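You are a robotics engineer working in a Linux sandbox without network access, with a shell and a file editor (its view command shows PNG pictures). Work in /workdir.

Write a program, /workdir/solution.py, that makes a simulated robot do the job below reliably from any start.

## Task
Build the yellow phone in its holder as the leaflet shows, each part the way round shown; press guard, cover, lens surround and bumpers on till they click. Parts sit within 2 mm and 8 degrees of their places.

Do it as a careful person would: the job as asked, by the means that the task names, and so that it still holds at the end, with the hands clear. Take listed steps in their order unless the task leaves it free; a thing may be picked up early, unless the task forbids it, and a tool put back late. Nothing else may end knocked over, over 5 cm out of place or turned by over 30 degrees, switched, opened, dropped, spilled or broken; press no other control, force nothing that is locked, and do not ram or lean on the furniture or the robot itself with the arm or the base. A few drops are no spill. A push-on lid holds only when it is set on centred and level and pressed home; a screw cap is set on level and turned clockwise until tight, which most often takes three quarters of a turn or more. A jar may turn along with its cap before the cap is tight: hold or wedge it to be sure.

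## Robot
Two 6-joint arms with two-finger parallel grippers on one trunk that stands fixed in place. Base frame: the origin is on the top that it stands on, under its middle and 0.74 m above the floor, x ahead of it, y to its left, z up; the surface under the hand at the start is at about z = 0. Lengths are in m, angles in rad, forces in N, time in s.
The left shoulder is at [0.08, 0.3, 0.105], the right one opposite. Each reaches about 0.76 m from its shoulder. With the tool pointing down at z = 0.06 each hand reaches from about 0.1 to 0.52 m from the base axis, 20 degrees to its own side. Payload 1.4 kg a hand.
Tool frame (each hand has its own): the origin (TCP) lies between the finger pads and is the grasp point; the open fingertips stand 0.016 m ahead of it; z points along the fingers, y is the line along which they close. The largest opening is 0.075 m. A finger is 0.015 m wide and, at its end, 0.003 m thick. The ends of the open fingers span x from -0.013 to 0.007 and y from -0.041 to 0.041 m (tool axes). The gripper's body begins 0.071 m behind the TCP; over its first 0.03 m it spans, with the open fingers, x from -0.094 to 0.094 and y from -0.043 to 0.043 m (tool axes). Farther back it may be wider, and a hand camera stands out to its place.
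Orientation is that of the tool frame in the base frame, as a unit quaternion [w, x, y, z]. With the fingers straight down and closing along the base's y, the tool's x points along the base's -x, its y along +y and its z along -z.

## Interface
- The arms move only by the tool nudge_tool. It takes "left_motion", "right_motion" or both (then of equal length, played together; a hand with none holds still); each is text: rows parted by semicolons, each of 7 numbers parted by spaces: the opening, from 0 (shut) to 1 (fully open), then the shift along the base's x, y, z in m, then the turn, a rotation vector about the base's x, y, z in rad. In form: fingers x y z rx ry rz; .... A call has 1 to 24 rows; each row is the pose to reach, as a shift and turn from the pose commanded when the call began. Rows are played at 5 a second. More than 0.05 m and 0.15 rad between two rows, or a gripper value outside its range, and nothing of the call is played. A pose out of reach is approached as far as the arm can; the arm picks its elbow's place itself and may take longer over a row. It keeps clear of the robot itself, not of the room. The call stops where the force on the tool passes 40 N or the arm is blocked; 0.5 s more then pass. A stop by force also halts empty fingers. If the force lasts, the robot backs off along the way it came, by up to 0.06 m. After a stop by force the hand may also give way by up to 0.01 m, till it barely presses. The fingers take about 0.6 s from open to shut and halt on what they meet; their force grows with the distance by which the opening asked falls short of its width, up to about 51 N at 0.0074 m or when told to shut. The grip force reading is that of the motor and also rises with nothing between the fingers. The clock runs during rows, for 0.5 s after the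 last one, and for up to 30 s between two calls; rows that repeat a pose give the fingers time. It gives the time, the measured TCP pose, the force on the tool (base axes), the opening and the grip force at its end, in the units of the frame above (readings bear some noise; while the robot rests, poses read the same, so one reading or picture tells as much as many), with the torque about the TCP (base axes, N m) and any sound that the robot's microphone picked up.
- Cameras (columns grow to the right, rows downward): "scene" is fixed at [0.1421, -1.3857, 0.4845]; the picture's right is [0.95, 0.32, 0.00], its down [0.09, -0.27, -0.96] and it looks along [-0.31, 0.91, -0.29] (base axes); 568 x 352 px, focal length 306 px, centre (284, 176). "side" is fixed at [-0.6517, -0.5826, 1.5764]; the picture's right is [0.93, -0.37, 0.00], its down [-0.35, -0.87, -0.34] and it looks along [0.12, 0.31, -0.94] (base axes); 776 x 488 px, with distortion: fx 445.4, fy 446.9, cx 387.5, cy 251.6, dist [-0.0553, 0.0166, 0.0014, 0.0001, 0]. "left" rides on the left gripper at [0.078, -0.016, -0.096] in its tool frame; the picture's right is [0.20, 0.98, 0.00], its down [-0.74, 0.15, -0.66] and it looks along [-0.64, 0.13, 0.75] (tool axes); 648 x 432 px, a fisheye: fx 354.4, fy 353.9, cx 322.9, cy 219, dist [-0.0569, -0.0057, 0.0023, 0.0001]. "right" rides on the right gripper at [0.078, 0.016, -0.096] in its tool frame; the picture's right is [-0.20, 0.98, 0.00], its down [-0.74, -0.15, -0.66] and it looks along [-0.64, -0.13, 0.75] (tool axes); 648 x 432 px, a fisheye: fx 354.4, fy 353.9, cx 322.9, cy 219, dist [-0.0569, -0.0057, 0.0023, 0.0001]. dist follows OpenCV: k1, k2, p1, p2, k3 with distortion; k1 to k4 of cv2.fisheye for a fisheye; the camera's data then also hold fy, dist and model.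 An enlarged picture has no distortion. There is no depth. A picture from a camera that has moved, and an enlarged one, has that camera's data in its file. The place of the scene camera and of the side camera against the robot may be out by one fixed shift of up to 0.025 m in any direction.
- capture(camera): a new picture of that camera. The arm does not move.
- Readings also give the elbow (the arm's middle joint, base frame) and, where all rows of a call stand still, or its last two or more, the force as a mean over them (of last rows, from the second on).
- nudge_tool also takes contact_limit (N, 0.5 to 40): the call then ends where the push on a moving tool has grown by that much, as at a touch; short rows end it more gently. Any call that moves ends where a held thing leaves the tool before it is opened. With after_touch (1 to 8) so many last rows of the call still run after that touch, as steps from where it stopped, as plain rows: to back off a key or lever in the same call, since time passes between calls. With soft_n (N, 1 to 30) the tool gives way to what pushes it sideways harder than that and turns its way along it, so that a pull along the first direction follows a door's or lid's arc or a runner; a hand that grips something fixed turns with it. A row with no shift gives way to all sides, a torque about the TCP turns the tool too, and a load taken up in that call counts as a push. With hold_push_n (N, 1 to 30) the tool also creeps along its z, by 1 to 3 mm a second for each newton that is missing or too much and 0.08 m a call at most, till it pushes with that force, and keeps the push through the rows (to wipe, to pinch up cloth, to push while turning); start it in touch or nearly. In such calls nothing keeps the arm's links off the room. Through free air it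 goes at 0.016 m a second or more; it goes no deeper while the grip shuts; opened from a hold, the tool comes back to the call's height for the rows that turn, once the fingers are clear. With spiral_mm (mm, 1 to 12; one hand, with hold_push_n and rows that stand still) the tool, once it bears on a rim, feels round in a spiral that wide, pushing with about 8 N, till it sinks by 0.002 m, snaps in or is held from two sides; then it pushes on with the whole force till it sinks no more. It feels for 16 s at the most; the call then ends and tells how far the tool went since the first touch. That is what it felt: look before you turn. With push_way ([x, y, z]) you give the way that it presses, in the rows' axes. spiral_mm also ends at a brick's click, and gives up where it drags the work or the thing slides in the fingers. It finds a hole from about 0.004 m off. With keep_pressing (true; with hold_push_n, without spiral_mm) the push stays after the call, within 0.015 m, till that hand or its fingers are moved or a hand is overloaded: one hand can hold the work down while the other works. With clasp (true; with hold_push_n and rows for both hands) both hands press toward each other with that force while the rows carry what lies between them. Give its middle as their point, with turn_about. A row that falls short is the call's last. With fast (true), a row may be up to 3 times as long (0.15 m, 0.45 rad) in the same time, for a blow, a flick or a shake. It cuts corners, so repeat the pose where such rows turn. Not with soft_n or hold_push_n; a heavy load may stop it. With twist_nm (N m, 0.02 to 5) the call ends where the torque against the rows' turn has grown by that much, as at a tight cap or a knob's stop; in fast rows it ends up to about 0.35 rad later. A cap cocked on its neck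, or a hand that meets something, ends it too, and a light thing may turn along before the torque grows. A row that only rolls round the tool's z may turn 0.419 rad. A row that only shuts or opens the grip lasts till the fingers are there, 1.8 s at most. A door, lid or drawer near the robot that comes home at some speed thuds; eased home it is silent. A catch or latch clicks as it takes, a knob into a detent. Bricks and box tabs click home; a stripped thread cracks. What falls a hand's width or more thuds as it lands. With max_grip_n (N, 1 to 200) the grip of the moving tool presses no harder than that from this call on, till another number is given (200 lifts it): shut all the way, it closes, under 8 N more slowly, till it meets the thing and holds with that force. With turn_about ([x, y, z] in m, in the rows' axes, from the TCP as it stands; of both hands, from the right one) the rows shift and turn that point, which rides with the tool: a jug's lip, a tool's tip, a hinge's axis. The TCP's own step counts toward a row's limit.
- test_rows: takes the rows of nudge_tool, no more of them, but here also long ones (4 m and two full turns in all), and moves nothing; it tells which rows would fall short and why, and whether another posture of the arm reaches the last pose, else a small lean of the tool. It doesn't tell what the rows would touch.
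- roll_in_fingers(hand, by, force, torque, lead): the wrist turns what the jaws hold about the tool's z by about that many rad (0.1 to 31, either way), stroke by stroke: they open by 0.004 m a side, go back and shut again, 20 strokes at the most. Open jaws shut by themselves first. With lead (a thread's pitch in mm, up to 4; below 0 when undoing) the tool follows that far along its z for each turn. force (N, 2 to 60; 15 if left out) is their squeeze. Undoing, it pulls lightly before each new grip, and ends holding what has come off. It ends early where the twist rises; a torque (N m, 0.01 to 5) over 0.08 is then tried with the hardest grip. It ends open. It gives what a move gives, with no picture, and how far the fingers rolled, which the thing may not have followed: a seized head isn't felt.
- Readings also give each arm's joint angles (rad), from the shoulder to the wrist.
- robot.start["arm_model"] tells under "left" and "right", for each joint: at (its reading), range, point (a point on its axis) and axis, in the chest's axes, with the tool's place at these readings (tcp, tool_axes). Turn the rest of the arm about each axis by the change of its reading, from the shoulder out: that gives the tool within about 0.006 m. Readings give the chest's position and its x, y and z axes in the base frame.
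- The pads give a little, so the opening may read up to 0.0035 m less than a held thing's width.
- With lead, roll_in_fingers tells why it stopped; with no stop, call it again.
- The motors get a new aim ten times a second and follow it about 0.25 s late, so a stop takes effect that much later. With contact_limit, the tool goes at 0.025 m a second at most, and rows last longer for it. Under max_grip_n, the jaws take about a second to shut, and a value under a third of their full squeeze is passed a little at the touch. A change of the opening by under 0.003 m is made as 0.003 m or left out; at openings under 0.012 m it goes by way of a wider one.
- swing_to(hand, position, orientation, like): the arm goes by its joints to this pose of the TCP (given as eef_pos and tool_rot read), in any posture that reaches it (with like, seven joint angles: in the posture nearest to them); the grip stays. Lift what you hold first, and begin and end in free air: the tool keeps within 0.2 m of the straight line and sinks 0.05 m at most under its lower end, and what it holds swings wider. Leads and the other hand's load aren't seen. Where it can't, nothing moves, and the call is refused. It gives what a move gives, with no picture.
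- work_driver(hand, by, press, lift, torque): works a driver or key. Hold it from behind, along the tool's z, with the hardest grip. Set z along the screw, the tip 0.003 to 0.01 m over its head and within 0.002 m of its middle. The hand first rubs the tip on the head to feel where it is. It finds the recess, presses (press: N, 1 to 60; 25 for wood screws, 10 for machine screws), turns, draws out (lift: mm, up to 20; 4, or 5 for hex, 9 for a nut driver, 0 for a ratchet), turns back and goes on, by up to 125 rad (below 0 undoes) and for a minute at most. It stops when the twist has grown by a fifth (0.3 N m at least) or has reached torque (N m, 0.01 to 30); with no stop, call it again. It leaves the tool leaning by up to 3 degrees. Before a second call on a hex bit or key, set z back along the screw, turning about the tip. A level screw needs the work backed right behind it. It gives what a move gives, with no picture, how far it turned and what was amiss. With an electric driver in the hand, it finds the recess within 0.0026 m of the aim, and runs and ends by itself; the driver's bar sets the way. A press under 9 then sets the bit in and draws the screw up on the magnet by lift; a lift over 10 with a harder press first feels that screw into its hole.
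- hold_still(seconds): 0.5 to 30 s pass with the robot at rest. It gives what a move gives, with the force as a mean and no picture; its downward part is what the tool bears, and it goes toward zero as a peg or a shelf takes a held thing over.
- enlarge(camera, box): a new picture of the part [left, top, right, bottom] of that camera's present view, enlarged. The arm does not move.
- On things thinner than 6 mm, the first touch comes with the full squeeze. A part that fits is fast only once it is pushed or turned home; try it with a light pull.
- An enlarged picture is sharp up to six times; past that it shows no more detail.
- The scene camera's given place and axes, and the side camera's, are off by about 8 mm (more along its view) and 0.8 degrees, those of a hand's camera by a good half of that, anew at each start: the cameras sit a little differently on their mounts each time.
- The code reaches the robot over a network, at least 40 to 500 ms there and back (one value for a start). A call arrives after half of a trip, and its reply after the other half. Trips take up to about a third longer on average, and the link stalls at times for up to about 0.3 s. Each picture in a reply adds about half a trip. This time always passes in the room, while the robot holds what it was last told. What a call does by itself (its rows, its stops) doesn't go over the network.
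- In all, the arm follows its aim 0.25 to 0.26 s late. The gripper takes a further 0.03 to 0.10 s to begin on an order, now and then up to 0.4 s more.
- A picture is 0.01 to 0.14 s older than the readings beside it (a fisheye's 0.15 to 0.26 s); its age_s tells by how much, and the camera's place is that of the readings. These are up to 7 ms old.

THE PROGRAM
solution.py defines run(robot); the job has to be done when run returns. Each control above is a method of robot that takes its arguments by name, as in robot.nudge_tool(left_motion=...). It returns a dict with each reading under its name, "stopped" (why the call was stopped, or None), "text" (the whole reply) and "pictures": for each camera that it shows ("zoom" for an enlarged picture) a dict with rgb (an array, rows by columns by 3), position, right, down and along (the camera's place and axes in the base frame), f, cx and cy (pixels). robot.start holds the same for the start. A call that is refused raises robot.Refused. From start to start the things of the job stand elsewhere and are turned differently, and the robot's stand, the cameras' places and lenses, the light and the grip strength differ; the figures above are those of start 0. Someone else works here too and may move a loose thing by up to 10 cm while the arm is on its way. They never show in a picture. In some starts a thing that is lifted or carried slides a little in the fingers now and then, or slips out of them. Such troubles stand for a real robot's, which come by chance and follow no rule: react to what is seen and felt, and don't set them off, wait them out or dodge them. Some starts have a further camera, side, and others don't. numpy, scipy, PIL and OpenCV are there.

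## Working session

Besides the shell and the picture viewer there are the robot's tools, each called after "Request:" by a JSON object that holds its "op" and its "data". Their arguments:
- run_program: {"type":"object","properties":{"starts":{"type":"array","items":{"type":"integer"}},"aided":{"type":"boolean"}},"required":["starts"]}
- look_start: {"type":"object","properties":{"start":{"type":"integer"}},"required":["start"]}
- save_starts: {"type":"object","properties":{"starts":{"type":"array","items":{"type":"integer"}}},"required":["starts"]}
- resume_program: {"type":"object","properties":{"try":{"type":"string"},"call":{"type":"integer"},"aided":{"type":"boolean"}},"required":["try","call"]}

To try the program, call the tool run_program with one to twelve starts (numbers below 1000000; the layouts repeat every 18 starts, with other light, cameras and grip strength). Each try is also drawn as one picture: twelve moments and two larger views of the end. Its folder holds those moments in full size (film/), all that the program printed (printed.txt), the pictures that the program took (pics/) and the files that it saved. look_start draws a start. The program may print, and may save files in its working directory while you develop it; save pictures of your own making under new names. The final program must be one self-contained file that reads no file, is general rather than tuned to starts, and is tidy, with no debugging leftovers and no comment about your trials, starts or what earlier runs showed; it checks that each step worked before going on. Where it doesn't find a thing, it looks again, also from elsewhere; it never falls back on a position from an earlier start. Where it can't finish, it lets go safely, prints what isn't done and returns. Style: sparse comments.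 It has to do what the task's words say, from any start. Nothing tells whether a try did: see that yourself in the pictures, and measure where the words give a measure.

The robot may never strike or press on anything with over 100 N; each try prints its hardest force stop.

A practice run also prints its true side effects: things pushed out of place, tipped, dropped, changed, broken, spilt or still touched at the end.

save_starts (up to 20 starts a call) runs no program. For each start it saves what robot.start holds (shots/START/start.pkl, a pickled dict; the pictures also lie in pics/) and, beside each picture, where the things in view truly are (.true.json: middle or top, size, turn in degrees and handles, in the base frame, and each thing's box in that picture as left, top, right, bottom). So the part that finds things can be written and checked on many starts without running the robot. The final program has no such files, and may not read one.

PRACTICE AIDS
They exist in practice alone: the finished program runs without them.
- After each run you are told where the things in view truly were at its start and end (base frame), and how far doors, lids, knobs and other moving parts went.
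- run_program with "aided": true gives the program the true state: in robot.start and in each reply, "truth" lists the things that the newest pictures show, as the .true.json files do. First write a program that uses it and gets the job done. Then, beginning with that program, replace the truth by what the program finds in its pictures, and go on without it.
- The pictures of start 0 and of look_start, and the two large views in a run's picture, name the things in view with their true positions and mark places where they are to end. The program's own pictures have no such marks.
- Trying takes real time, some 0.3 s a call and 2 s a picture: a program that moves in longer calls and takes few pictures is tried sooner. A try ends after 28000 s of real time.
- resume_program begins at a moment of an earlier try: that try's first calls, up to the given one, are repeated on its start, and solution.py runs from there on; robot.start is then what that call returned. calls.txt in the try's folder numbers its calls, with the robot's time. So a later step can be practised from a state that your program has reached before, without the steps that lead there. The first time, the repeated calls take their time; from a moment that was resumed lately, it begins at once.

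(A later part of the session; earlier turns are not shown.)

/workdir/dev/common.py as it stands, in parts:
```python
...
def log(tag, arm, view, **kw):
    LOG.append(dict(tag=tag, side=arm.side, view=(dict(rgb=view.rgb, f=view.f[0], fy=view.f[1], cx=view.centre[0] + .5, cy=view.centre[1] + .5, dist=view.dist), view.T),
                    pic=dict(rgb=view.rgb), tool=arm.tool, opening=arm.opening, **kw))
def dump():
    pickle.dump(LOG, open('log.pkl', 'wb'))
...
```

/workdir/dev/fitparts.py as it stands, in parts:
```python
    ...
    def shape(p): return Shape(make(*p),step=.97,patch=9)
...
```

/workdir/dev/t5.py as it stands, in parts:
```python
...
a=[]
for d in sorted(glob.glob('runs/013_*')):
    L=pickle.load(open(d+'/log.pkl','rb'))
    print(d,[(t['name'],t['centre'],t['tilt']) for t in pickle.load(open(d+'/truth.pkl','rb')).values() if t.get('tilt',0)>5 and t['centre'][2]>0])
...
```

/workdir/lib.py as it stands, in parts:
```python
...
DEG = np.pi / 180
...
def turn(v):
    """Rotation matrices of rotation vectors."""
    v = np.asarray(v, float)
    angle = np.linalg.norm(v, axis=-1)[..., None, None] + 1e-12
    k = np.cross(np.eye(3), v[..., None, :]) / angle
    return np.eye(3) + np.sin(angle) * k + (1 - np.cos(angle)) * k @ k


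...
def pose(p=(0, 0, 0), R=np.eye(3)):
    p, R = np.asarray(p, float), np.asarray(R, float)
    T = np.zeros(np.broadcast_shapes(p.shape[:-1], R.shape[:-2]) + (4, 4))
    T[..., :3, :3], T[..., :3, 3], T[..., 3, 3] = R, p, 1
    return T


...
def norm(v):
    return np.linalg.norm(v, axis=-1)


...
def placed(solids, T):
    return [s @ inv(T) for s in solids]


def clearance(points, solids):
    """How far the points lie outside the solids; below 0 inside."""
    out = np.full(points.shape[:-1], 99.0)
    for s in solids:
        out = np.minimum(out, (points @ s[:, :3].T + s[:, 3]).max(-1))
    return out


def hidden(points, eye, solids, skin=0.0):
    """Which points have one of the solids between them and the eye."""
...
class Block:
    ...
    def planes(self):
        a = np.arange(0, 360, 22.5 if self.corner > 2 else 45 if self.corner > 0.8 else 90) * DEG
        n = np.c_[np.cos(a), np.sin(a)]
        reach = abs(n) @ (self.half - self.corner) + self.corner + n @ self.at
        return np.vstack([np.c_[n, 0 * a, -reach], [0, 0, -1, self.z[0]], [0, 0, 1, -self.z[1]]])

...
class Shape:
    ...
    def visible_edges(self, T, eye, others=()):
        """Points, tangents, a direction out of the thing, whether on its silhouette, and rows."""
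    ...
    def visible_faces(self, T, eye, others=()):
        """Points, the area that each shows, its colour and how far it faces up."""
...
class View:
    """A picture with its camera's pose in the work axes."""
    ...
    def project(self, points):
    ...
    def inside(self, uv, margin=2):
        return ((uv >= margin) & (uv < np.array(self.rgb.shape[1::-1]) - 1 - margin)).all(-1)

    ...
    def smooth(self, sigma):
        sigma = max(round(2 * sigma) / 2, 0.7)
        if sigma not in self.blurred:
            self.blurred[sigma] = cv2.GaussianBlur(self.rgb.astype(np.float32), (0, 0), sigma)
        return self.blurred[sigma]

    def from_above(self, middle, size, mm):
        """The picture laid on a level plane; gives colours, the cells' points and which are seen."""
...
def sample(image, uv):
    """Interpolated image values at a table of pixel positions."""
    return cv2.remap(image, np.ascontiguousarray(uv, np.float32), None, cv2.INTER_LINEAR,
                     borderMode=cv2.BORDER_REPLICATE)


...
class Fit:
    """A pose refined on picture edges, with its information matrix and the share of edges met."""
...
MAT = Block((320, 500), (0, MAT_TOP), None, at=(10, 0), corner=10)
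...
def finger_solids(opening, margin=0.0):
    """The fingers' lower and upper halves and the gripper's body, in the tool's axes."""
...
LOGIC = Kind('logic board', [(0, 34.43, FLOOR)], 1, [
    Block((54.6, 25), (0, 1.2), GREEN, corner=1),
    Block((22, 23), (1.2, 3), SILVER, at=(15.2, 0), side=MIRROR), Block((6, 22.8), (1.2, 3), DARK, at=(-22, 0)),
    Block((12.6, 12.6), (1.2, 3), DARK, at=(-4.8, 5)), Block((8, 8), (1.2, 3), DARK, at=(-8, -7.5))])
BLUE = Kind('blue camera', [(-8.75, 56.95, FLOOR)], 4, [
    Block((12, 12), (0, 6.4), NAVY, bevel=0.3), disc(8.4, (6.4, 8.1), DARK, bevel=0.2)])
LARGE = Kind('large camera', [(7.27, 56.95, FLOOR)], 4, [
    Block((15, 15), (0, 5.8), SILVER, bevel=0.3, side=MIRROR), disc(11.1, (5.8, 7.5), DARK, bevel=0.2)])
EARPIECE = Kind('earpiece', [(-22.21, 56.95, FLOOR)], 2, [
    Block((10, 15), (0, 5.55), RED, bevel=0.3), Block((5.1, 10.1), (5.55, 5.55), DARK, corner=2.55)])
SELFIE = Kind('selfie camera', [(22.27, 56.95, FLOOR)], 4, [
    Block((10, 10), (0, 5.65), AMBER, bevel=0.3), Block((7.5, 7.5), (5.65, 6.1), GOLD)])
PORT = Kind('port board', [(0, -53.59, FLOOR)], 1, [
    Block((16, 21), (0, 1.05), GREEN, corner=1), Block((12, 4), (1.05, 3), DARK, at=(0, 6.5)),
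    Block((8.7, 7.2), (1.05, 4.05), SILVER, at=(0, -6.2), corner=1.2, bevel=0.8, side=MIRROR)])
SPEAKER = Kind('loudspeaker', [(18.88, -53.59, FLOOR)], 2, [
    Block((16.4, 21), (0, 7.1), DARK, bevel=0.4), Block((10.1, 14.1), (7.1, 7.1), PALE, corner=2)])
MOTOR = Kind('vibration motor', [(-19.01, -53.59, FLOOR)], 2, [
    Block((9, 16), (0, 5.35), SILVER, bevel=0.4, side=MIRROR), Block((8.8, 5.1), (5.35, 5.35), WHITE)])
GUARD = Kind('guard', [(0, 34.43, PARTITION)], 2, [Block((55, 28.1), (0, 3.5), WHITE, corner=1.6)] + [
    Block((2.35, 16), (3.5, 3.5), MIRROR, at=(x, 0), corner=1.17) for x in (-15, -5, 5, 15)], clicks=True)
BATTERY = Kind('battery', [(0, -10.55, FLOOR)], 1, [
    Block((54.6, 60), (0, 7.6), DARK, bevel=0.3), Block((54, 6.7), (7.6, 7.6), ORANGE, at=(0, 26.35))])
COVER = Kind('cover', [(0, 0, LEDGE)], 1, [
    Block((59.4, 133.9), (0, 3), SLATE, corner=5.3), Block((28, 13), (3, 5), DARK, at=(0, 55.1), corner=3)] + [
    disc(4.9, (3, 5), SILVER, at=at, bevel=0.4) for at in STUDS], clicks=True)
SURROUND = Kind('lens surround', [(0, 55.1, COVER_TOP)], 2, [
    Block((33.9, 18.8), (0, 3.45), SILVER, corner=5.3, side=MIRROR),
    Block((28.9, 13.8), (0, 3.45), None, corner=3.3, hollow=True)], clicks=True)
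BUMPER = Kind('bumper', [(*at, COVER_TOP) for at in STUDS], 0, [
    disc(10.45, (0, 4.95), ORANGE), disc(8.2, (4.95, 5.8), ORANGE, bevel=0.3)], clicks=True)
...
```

View /workdir/pics/b.jpg

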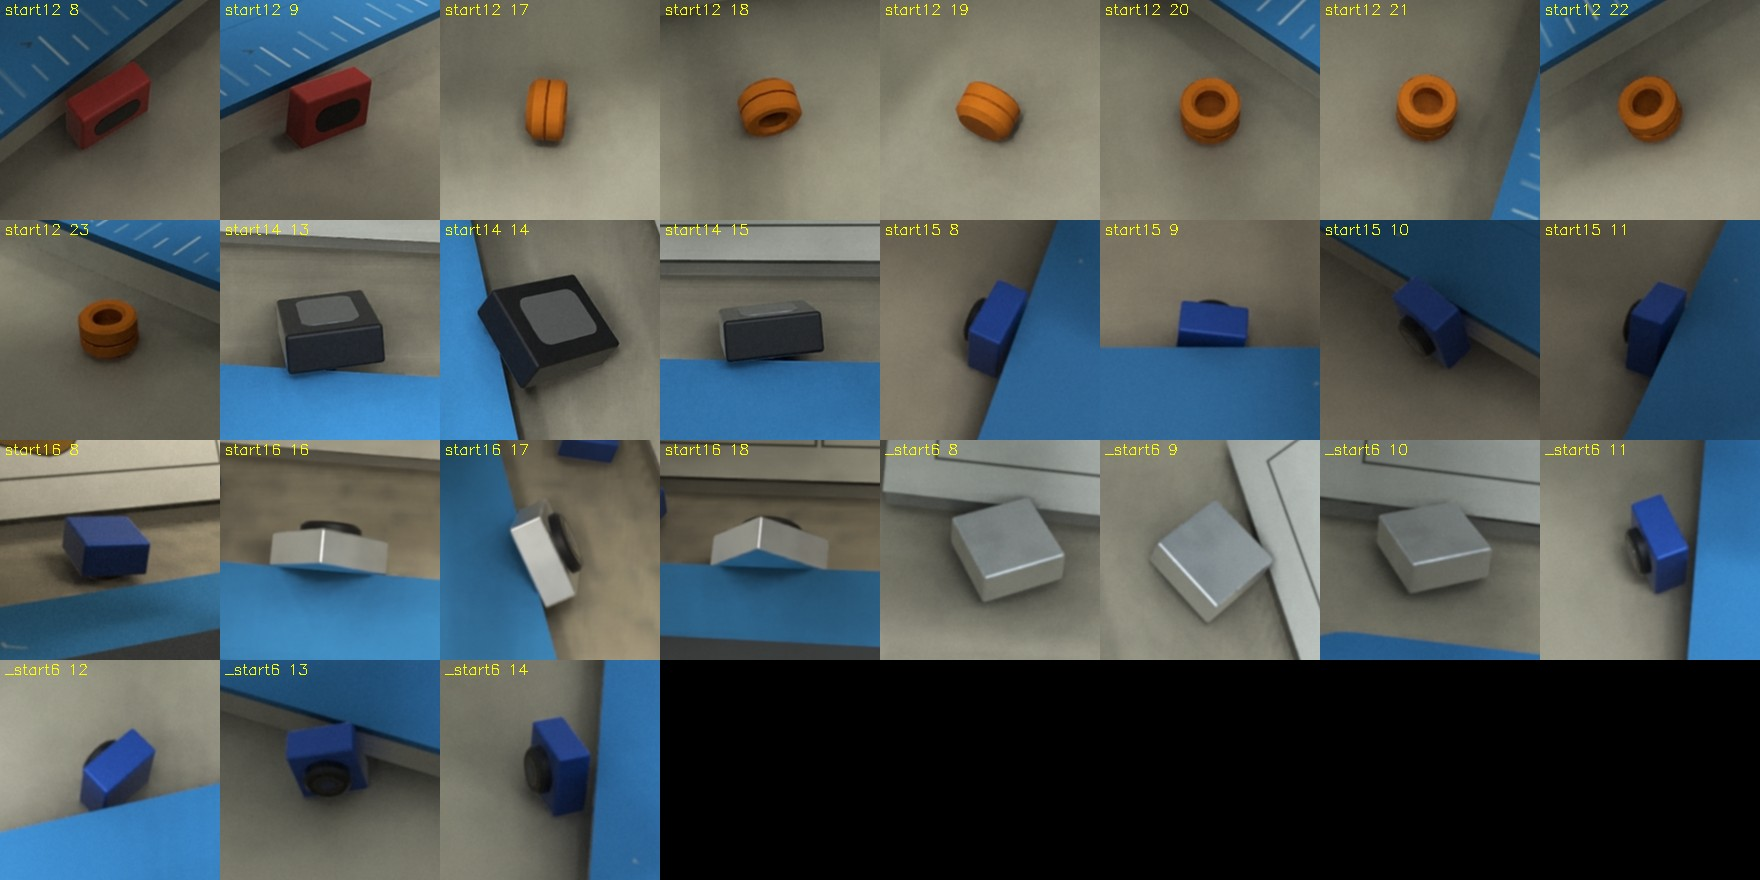

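```bash
cd /workdir
cat > dev/off.py <<'E'
import sys,pickle,glob,time; sys.path.insert(0,'/workdir')
from lib import *
np.set_printoptions(precision=2,suppress=True,linewidth=200)
NAMES={'logic':LOGIC,'blue camera':BLUE,'large':LARGE,'earpiece':EARPIECE,'selfie':SELFIE,'port':PORT,'loudsp':SPEAKER,'motor':MOTOR,'guard':GUARD,'battery':BATTERY,'back cover':COVER,'surround':SURROUND,'bumper':BUMPER}
def truth(d):
    T=pickle.load(open(d+'/truth.pkl','rb')); F=np.array(T['yellow phone frame']['centre'])*(1000,1000,0); out=[]
    for t in T.values():
        for k,kind in NAMES.items():
            if k in t['name'] and 'centre' in t and t['centre'][2]>0:
                c=np.array(t['centre'])*1000-F; z=t['foot_top_z'][0]*1000
                out.append((kind,pose((c[0],c[1],z),turn(Z*(t['yaw']+90)*DEG)),t['tilt'],c))
    return out
E
cat > dev/t6.py <<'E'
from off import *
data=[]
for d in sorted(glob.glob('runs/013_*')):
    L=pickle.load(open(d+'/log.pkl','rb')); tr=truth(d)
    for i,l in enumerate(L):
        if l['tag']!='tile': continue
        v=View(*l['view']); hand=placed(finger_solids(75,1),l['tool'])
        im,P,seen=v.from_above(l['P'],(200,200),3); P=P.reshape(-1,3); c=im.reshape(-1,3); ok=seen.ravel()&~hidden(P,v.eye,hand)
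        dm=clearance(P,[MAT.planes()[:-2]]); mat=c[ok&(dm<-5)]; tab=c[ok&(dm>8)&(P[:,0]<185)]
        m=np.median(mat,0); t=np.median(tab,0) if len(tab)>50 else np.full(3,np.nan)
        if i%4==0: print(d[-7:],l['side'],m,t,np.log(m/m[1])[[0,2]],np.log(t/t[1])[[0,2]])
        data.append((d,l['side'],i,0,mat[::20],None)); data.append((d,l['side'],i,13,tab[::10],None))
        for kind,T,tilt,c in tr:
            if tilt>3 or not v.inside(v.project(T[:3,3]),20) or hidden(T[None,:3,3],v.eye,hand)[0]: continue
            def edges(T):
                a=kind.shape.visible_edges(T,v.eye,hand); return a[0],a[1],a[2],np.where(a[3],1,.5),lambda i,m,o:norm(i-o)
            f=Fit(v,edges,T,[1.5,1.5,.3,.2*DEG,.2*DEG,2*DEG],(1.5,1,.7))
            if f.support<.55: continue
            p,a,col,up=kind.shape.visible_faces(f.T,v.eye,hand); uv=v.project(p); k=v.inside(uv)&(a>0.3*a.max())
            rgb=sample(v.smooth(.7),uv[None])[0]
            for cc in set(col[k]):
                for top in (0,1):
                    s=k&(col==cc)&((up>.5)==top)
                    if s.any(): data.append((d,l['side'],i,cc,rgb[s][::max(1,s.sum()//40)],(kind.name,top)))
pickle.dump(data,open('dev/colours.pkl','wb'))
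E
cd /workdir && PYTHONPATH=dev python3 dev/t6.py
```

```text
Traceback (most recent call last):
  File "/workdir/dev/t6.py", line 1, in <module>
    from off import *
  File "/workdir/dev/off.py", line 2, in <module>
    from lib import *
  File "/workdir/lib.py", line 6, in <module>
    import cv2
ModuleNotFoundError: No module named 'cv2'
```

```bash
cd /workdir && ls && cat build.sh && wc -l src/*.py dev/*.py && cat src/a_geometry.py src/b_shapes.py
```

```text
__pycache__
build.sh
dev
lib.py
pics
runs
shots
solution.py
src
start0
truth_all.txt
#!/bin/bash
# ./build.sh            -> final solution.py
# ./build.sh dev/x.py   -> solution.py with dev additions
cd /workdir; cat src/*.py > lib.py; cat lib.py "$@" > solution.py; python3 -m py_compile solution.py && wc -l solution.py
  100 src/a_geometry.py
  133 src/b_shapes.py
  115 src/c_view.py
   73 src/d_rig.py
  248 src/e_arm.py
   66 src/f_locate.py
   57 src/g_parts.py
   80 dev/base0.py
   34 dev/common.py
   11 dev/crop.py
   19 dev/e1.py
   19 dev/e2.py
   10 dev/e3.py
   21 dev/e4.py
   28 dev/e5.py
   21 dev/e6.py
   37 dev/e7.py
   35 dev/e8.py
   40 dev/fitfinger.py
   44 dev/fitframe.py
   62 dev/fitparts.py
    8 dev/lsheet.py
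   12 dev/off.py
   18 dev/sheet.py
   24 dev/t1.py
   13 dev/t2.py
   16 dev/t3.py
   14 dev/t4.py
   13 dev/t5.py
   25 dev/t6.py
   48 dev/vis0.py
 1444 total
"""Builds the yellow phone. Lengths are in mm and poses are 4 x 4 matrices.

Work axes: the origin lies on the table under the phone's middle, y points to its camera end.
Tool axes: the robot's, with the origin moved to the very end of the fingers.
"""
import cv2
import numpy as np
from scipy.optimize import least_squares
from scipy.spatial import ConvexHull
from scipy.spatial.transform import Rotation

X, Y, Z = np.eye(3)
DOWN = np.diag([-1.0, 1.0, -1.0])
DEG = np.pi / 180


class Trouble(Exception):
    """A step did not work out."""


def turn(v):
    """Rotation matrices of rotation vectors."""
    v = np.asarray(v, float)
    angle = np.linalg.norm(v, axis=-1)[..., None, None] + 1e-12
    k = np.cross(np.eye(3), v[..., None, :]) / angle
    return np.eye(3) + np.sin(angle) * k + (1 - np.cos(angle)) * k @ k


def rotvec(R):
    return Rotation.from_matrix(R).as_rotvec()


def pose(p=(0, 0, 0), R=np.eye(3)):
    p, R = np.asarray(p, float), np.asarray(R, float)
    T = np.zeros(np.broadcast_shapes(p.shape[:-1], R.shape[:-2]) + (4, 4))
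    T[..., :3, :3], T[..., :3, 3], T[..., 3, 3] = R, p, 1
    return T


inv = np.linalg.inv


def apply(T, points):
    return np.asarray(points, float) @ T[:3, :3].T + T[:3, 3]


def shifted(T, shift=(0, 0, 0), spin=(0, 0, 0)):
    """T shifted, and turned about its own origin, in the outer axes."""
    return pose(T[..., :3, 3] + shift, turn(spin) @ T[..., :3, :3])


def gap(A, B):
    """The shift and the turn that lead from B to A."""
    return np.concatenate([A[..., :3, 3] - B[..., :3, 3],
                           rotvec(A[..., :3, :3] @ np.swapaxes(B[..., :3, :3], -1, -2))], -1)


def norm(v):
    return np.linalg.norm(v, axis=-1)


def unit(v):
    return v / (norm(v)[..., None] + 1e-12)


def tilt_of(T):
    return np.arccos(np.clip(T[2, 2], -1, 1))


def solid(points):
    """The planes of the points' convex hull."""
    return np.unique(ConvexHull(points).equations.round(5), axis=0)


def box(x0, x1, y0, y1, z0, z1):
    return np.array([[-1, 0, 0, x0], [1, 0, 0, -x1], [0, -1, 0, y0], [0, 1, 0, -y1],
                     [0, 0, -1, z0], [0, 0, 1, -z1]], float)


def placed(solids, T):
    return [s @ inv(T) for s in solids]


def clearance(points, solids):
    """How far the points lie outside the solids; below 0 inside."""
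    out = np.full(points.shape[:-1], 99.0)
    for s in solids:
        out = np.minimum(out, (points @ s[:, :3].T + s[:, 3]).max(-1))
    return out


def hidden(points, eye, solids, skin=0.0):
    """Which points have one of the solids between them and the eye."""
    out = np.zeros(len(points), bool)
    ray = unit(eye - points)
    for s in solids:
        speed = ray @ s[:, :3].T + 1e-9
        t = -(points @ s[:, :3].T + s[:, 3] + skin) / speed
        out |= np.maximum(np.where(speed < 0, t, 0).max(1), 0) < np.where(speed > 0, t, 1e9).min(1)
    return out


class Block:
    """An upright block with rounded corners; a flat one is a mark on the block under it."""

    def __init__(self, size, z, colour, at=(0, 0), corner=0.0, bevel=0.0, side=None, hollow=False):
        self.half, self.z, self.at = np.array(size, float) / 2, z, np.array(at, float)
        self.corner, self.bevel = max(corner, bevel), bevel
        self.colour, self.side, self.hollow = colour, side or colour, hollow

    def outline(self, step):
        """Points round the block, with their outward normals and the length each stands for."""
        rows = []
        core = self.half - self.corner
        for k in range(4):
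            out = turn(Z * k * np.pi / 2)[:2, 0]
            along = np.array([-out[1], out[0]])
            depth, reach = abs(out) @ self.half, abs(along) @ core
            n = int(np.ceil(2 * reach / step - 1e-6))
            for t in (np.arange(n) + 0.5) / max(n, 1) * 2 - 1:
                rows.append([*(out * depth + along * reach * t), *out, 2 * reach / n])
            n = int(np.ceil(self.corner * np.pi / 2 / min(step, 2.0))) if self.corner > 0.8 else 0
            for a in (k + (np.arange(n) + 0.5) / max(n, 1)) * np.pi / 2:
                d = np.array([np.cos(a), np.sin(a)])
                rows.append([*((out + along) * core + d * self.corner), *d, self.corner * np.pi / 2 / n])
        rows = np.array(rows)
        flat = np.zeros((len(rows), 1))
        return np.hstack([rows[:, :2] + self.at, flat]), np.hstack([rows[:, 2:4], flat]), rows[:, 4]

    def planes(self):
        a = np.arange(0, 360, 22.5 if self.corner > 2 else 45 if self.corner > 0.8 else 90) * DEG
        n = np.c_[np.cos(a), np.sin(a)]
        reach = abs(n) @ (self.half - self.corner) + self.corner + n @ self.at
        return np.vstack([np.c_[n, 0 * a, -reach], [0, 0, -1, self.z[0]], [0, 0, 1, -self.z[1]]])

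    def covers(self, points):
        q = np.maximum(abs(points[:, :2] - self.at) - self.half + self.corner, 0)
        return norm(q) <= self.corner + 1e-6


class Shape:
    """Edges, coloured surface points and solids of a thing made of blocks."""

    def __init__(self, blocks, step=1.0, patch=1.2, walls=None):
        self.blocks = blocks
        self.solids = walls or [b.planes() for b in blocks if b.z[1] > b.z[0] and not b.hollow]
        self.skin = 0.12 + 0.3 * max(b.bevel for b in blocks)
        self.edges = np.vstack([e for i in range(len(blocks)) for e in self.block_edges(i, step)])
        self.faces = np.vstack([f for i in range(len(blocks)) for f in self.block_faces(i, patch)])

    def block_edges(self, i, step):
        """Rows of: point, the normals of both faces, radius, kind, block."""
        b = self.blocks[i]
        P, N, _ = b.outline(step)
        N = -N if b.hollow else N
        up = np.tile(Z, (len(P), 1))

        def rows(points, n1, n2, radius, kind):
            return np.c_[points, n1, n2, np.tile([radius, kind, i], (len(points), 1))]

        if b.z[0] == b.z[1]:
            yield rows(P + Z * b.z[1], up, N, 0, FOOT)
            return
        yield rows(P - N * b.bevel + Z * (b.z[1] - b.bevel), up, N, b.bevel, RIDGE)
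        if i == 0:
            yield rows(P - N * b.bevel + Z * (b.z[0] + b.bevel), -up, N, b.bevel, RIDGE)
        else:
            yield rows(P + Z * b.z[0], N, up, 0, FOOT)
        heights = np.arange(b.z[0] + 1, b.z[1] - 0.7, step)[:, None]
        if len(heights) and not b.hollow:
            for sx, sy in ((1, 1), (1, -1), (-1, 1), (-1, -1)):
                axis = np.r_[b.at + (b.half - b.corner) * (sx, sy), 0] + heights * Z
                yield rows(axis, 0 * axis + sx * X, 0 * axis + sy * Y, b.corner, RIDGE)

    def block_faces(self, i, step):
        """Rows of: point, normal, area, colour."""
        b = self.blocks[i]
        if b.colour is None:
            yield np.zeros((0, 8))
            return

        def rows(points, normal, area, colour):
            return np.c_[points, normal + 0 * points, area + 0 * points[:, 0], np.full(len(points), colour)]

        n = np.ceil(2 * b.half / step).astype(int)
        grid = (np.mgrid[:n[0], :n[1]].reshape(2, -1).T + 0.5) / n * 2 * b.half - b.half + b.at
        grid = np.c_[grid, np.zeros(len(grid))]
        grid = grid[b.covers(grid)]
        top = grid
        for later in self.blocks[i + 1:]:
            if later.z[1] >= b.z[1] >= later.z[0]:
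                top = top[~later.covers(top)]
        yield rows(top + Z * b.z[1], Z, np.prod(2 * b.half / n), b.colour)
        if i == 0:
            yield rows(grid + Z * b.z[0], -Z, np.prod(2 * b.half / n), b.side)
        height = b.z[1] - b.z[0]
        P, N, length = b.outline(step)
        for k in range(levels := int(np.ceil(height / step))):
            yield rows(P + Z * (b.z[0] + height * (k + 0.5) / levels), N, length * height / levels, b.side)

    def visible_edges(self, T, eye, others=()):
        """Points, tangents, a direction out of the thing, whether on its silhouette, and rows."""
        eye_here = apply(inv(T), eye)
        E = self.edges
        P, n1, n2, radius = E[:, :3], E[:, 3:6], E[:, 6:9], E[:, 9:10]
        ray = unit(eye_here - P)
        f1, f2 = (ray * n1).sum(1), (ray * n2).sum(1)
        tangent = np.cross(n1, n2)
        ridge = E[:, 10] == RIDGE
        rim = ridge & (f1 * f2 < 0)
        crease = ridge & (np.minimum(f1, f2) > 0.12) & (radius[:, 0] < 0.9)
        out = unit(np.cross(tangent, ray))
        out *= np.sign((out * np.where(rim[:, None], n1 + n2, n2 - n1 * ridge[:, None])).sum(1))[:, None]
        out[~ridge] *= np.sign((out * (n2 * (n1[:, 2:] > 0.5) + n1 * (n1[:, 2:] < 0.5))).sum(1))[~ridge, None]
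        P = P + radius * np.where(rim[:, None], out, unit(n1 + n2))
        rows = np.flatnonzero(rim | crease | (~ridge & (f1 > 0.1)))
        rows = rows[~hidden(P[rows], eye_here, self.solids, self.skin)]
        rows = rows[~hidden(apply(T, P[rows]), eye, others)]
        R = T[:3, :3].T
        return apply(T, P[rows]), tangent[rows] @ R, out[rows] @ R, rim[rows], rows

    def visible_faces(self, T, eye, others=()):
        """Points, the area that each shows, its colour and how far it faces up."""
        eye_here = apply(inv(T), eye)
        F = self.faces
        facing = (unit(eye_here - F[:, :3]) * F[:, 3:6]).sum(1)
        rows = np.flatnonzero(facing > 0.05)
        rows = rows[~hidden(F[rows, :3], eye_here, self.solids, 0.12)]
        rows = rows[~hidden(apply(T, F[rows, :3]), eye, others)]
        return apply(T, F[rows, :3]), F[rows, 6] * facing[rows], F[rows, 7].astype(int), F[rows, 3:6] @ T[2, :3]


RIDGE, FOOT = 0, 1
```

```bash
cd /workdir && cat src/c_view.py src/d_rig.py
```

```text
class View:
    """A picture with its camera's pose in the work axes."""

    def __init__(self, picture, T):
        self.rgb, self.T = picture.get('rgb'), T
        self.f = np.array([picture['f'], picture.get('fy', picture['f'])])
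        self.centre = np.array([picture['cx'], picture['cy']]) - 0.5
        self.dist = picture.get('dist')
        self.blurred = {}

    @property
    def eye(self):
        return self.T[:3, 3]

    def project(self, points):
        v = (points - self.eye) @ self.T[:3, :3]
        if self.dist is None:
            return v[..., :2] / np.maximum(v[..., 2:], 1e-3) * self.f + self.centre
        r = norm(v[..., :2]) + 1e-9
        a = np.arctan2(r, v[..., 2])
        a = a * np.polyval([*self.dist[::-1], 1], np.minimum(a * a, 2))
        return v[..., :2] * (a / r)[..., None] * self.f + self.centre

    def inside(self, uv, margin=2):
        return ((uv >= margin) & (uv < np.array(self.rgb.shape[1::-1]) - 1 - margin)).all(-1)

    def pixels_per_mm(self, point):
        across = unit(np.cross(point - self.eye, self.T[:3, 1]))
        return norm(self.project(point + across) - self.project(point))

    def smooth(self, sigma):
        sigma = max(round(2 * sigma) / 2, 0.7)
        if sigma not in self.blurred:
            self.blurred[sigma] = cv2.GaussianBlur(self.rgb.astype(np.float32), (0, 0), sigma)
        return self.blurred[sigma]

    def from_above(self, middle, size, mm):
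        """The picture laid on a level plane; gives colours, the cells' points and which are seen."""
        axes = [np.arange(-s / 2, s / 2 + 1e-6, mm) for s in size]
        points = np.stack(np.meshgrid(*axes, [0], indexing='ij'), -1)[:, :, 0] + middle
        uv = self.project(points)
        seen = self.inside(uv) & (unit(points - self.eye) @ self.T[:3, 2] > 0.62)
        return sample(self.smooth(0.4 * mm * self.pixels_per_mm(np.asarray(middle, float))), uv), points, seen


def sample(image, uv):
    """Interpolated image values at a table of pixel positions."""
    return cv2.remap(image, np.ascontiguousarray(uv, np.float32), None, cv2.INTER_LINEAR,
                     borderMode=cv2.BORDER_REPLICATE)


def yellowness(rgb):
    return (rgb[..., 0] + rgb[..., 1]) / 2 - rgb[..., 2] - 2 * np.maximum(0, rgb[..., 0] - 1.6 * rgb[..., 1])


def find_edges(view, points, tangents, outward, reach, contrast, grain=0.0):
    """For each model point the best step in the picture across its edge, within reach (mm)."""
    uv = view.project(points)
    along = unit(view.project(points + 0.1 * tangents) - uv)
    normal = along[:, ::-1] * (1, -1)
    normal *= np.sign(((view.project(points + 0.1 * outward) - uv) * normal).sum(1))[:, None]
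    scale = view.pixels_per_mm(points.mean(0))
    span = max(reach * scale, 1.5)
    step = max(0.5, span / 12, grain * scale)
    s = np.arange(-round(span / step) - 4, round(span / step) + 5) * step
    line = uv[:, None] + normal[:, None] * s[:, None]
    image = view.smooth(1.3 * step)
    stride = along[:, None] * max(1.2, (0.2 + 3 * grain) * scale)
    profile = sum(sample(image, line + k * stride) for k in (-1, 0, 1)) / 3
    strength = contrast(profile[:, :-6], profile[:, 3:-3], profile[:, 6:])
    s = s[3:-3]
    peak = np.zeros_like(strength)
    inner = strength[:, 1:-1]
    peak[:, 1:-1] = np.maximum(inner, 0) * ((inner >= strength[:, 2:]) & (inner >= strength[:, :-2]))
    best = np.clip((np.sqrt(peak) * (1 - 0.5 * (s / s[-1]) ** 2)).argmax(1), 1, len(s) - 2)
    i = np.arange(len(uv))
    a, b, c = strength[i, best - 1], strength[i, best], strength[i, best + 1]
    offset = s[best] + step * np.clip(0.5 * (a - c) / np.minimum(a - 2 * b + c, -1e-3), -0.5, 0.5)
    seen = view.inside(line[:, 0]) & view.inside(line[:, -1])
    return uv + normal * offset[:, None], normal, peak[i, best] * seen, seen, scale


class Fit:
    """A pose refined on picture edges, with its information matrix and the share of edges met."""

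    def __init__(self, view, edges, T, doubt, reaches, prior=None, grain=0.0):
        prior = T if prior is None else prior
        stiffness = np.diag(np.asarray(doubt, float) ** -2) if np.ndim(doubt) == 1 else inv(doubt)
        self.T, self.support, self.count, self.information = T, 0.0, 0, np.zeros((6, 6))
        for reach in reaches:
            points, tangents, outward, trust, contrast = edges(self.T)
            if len(points) < 8:
                break
            found, normal, strength, seen, scale = find_edges(view, points, tangents, outward, reach, contrast, grain)
            body = apply(inv(self.T), points)
            weight = trust * np.clip((strength - 5) / 20, 0, 1)
            sigma = max(reach / 4, 0.35 / scale, 0.05)
            for _ in range(4):
                points = apply(self.T, body)
                uv = view.project(points)
                miss = ((found - uv) * normal).sum(1) / scale
                slope = np.stack([((view.project(points + 0.01 * e) - uv) * normal).sum(1)
                                  for e in np.eye(3)], 1) / (0.01 * scale)
                J = np.hstack([slope, np.cross(points - self.T[:3, 3], slope)])
                w = weight / (1 + (miss / (1.5 * sigma)) ** 2) ** 2 / (3 * sigma) ** 2
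                self.information = J.T * w @ J
                move = np.linalg.solve(self.information + stiffness,
                                       J.T @ (w * miss) + stiffness @ gap(prior, self.T))
                self.T = shifted(self.T, move[:3], move[3:])
            met = (strength > 9) & (abs(miss) < max(0.2, 0.8 / scale))
            self.count = int(met.sum())
            self.support = (trust * met).sum() / max((trust * seen).sum(), 1)
        self.covariance = inv(self.information + stiffness)


MAT_TOP, FLOOR, PARTITION, LEDGE, RIM = 9.0, 13.3, 17.2, 21.7, 23.5
MAT = Block((320, 500), (0, MAT_TOP), None, at=(10, 0), corner=10)
OUTER = Block((66, 140), (MAT_TOP, RIM), None, corner=8.1)
INNER = Block((60.06, 134.72), (LEDGE, RIM), None, corner=5.67)
FINGER_HALF, FINGER_THICK, FINGER_FLARE, FINGER_SLANT = 5.6, 2.82, 0.185, 0.874


def rim_edges(eye, covered):
    """Points of the yellow rim's outline, with their normals."""
    P, N, _ = OUTER.outline(1.5)
    far = ((eye - P) * N).sum(1) < 0
    Q, M, _ = INNER.outline(1.5)
    wall_shows = (((eye - Q) * M).sum(1) < 0) & (not covered)
    return np.vstack([np.c_[P + Z * RIM, N][far], np.c_[Q + Z * np.where(wall_shows, LEDGE, RIM)[:, None], -M]])


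def mat_edges(eye):
    P, N, _ = MAT.outline(5.0)
    near = ((eye - P) * N).sum(1) > 0
    return np.c_[P + Z * (MAT_TOP - 0.8 * near)[:, None], N][abs(N).max(1) > 0.999]


def grid_lines():
    """Points of the lines printed on the mat, with their normals."""
    rows = []
    for across, along, i in ((X, Y, 0), (Y, X, 1)):
        spans = MAT.half - 20
        for line in np.arange(-spans[i], spans[i] + 1, 20):
            for t in np.arange(-spans[1 - i] + 2.5, spans[1 - i], 5):
                rows.append([*(across * line + along * t + (*MAT.at, MAT_TOP)), *across])
    rows = np.array(rows)
    return rows[~Block((100, 170), (0, 0), None).covers(rows)]


GRID = grid_lines()


def rig_contrast(kind):
    """How clearly a picture shows the rim (kind 0), the mat's edge (1) or a grid line (2)."""
    def contrast(inner, middle, outer):
        step = inner - outer
        sides = np.minimum(inner[..., 1], outer[..., 1])
        on_mat = middle[..., 2] > 1.3 * middle[..., 0]
        line = 900 * (sides - middle[..., 1]) / (sides + 20) * on_mat * (norm(step) < 15)
        return np.choose(kind[:, None], [yellowness(inner) - yellowness(outer), step[..., 2] - step[..., 0], line])
    return contrast


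def finger_edges(opening):
    """The fingers' outline as their own camera sees it, in the tool's axes."""
    rows = []
    for s in (1, -1):
        def corner(back, outer, up):
            return np.array([-FINGER_HALF - FINGER_SLANT * up if back else FINGER_HALF - 0.015 * up,
                             s * (opening / 2 + outer * (FINGER_THICK + FINGER_FLARE * up)), -up])
        for a, b, out, n in ((corner(0, 1, 1.5), corner(0, 1, 17), s * Y, 16),
                             (corner(1, 0, 2), corner(1, 0, 18), -s * Y, 16),
                             (corner(1, 0, 0) + X, corner(0, 0, 0) - X, -s * Y, 10),
                             (corner(0, 0.45, 0), corner(0, 0.8, 0), Z, 5)):
            rows += [np.r_[p, unit(b - a), out] for p in np.linspace(a, b, n)]
    return np.hsplit(np.array(rows), 3)


def finger_solids(opening, margin=0.0):
    """The fingers' lower and upper halves and the gripper's body, in the tool's axes."""
    sections = [(-margin, FINGER_HALF, -FINGER_HALF, FINGER_THICK), (21, FINGER_HALF, -24, 6.8), (75, 26, -42, 30)]
    corners = [[(x, y, -up) for x in (front + margin, back - margin) for y in (-margin, thick + margin)]
               for up, front, back, thick in sections]
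    halves = [solid(np.array(corners[0] + corners[1])), solid(np.array(corners[1] + corners[2]))]
    one = placed(halves, pose(Y * opening / 2))
    return one + [s * (1, -1, 1, 1) for s in one] + [box(-20, 30, -70, 70, -140, -72)]
```

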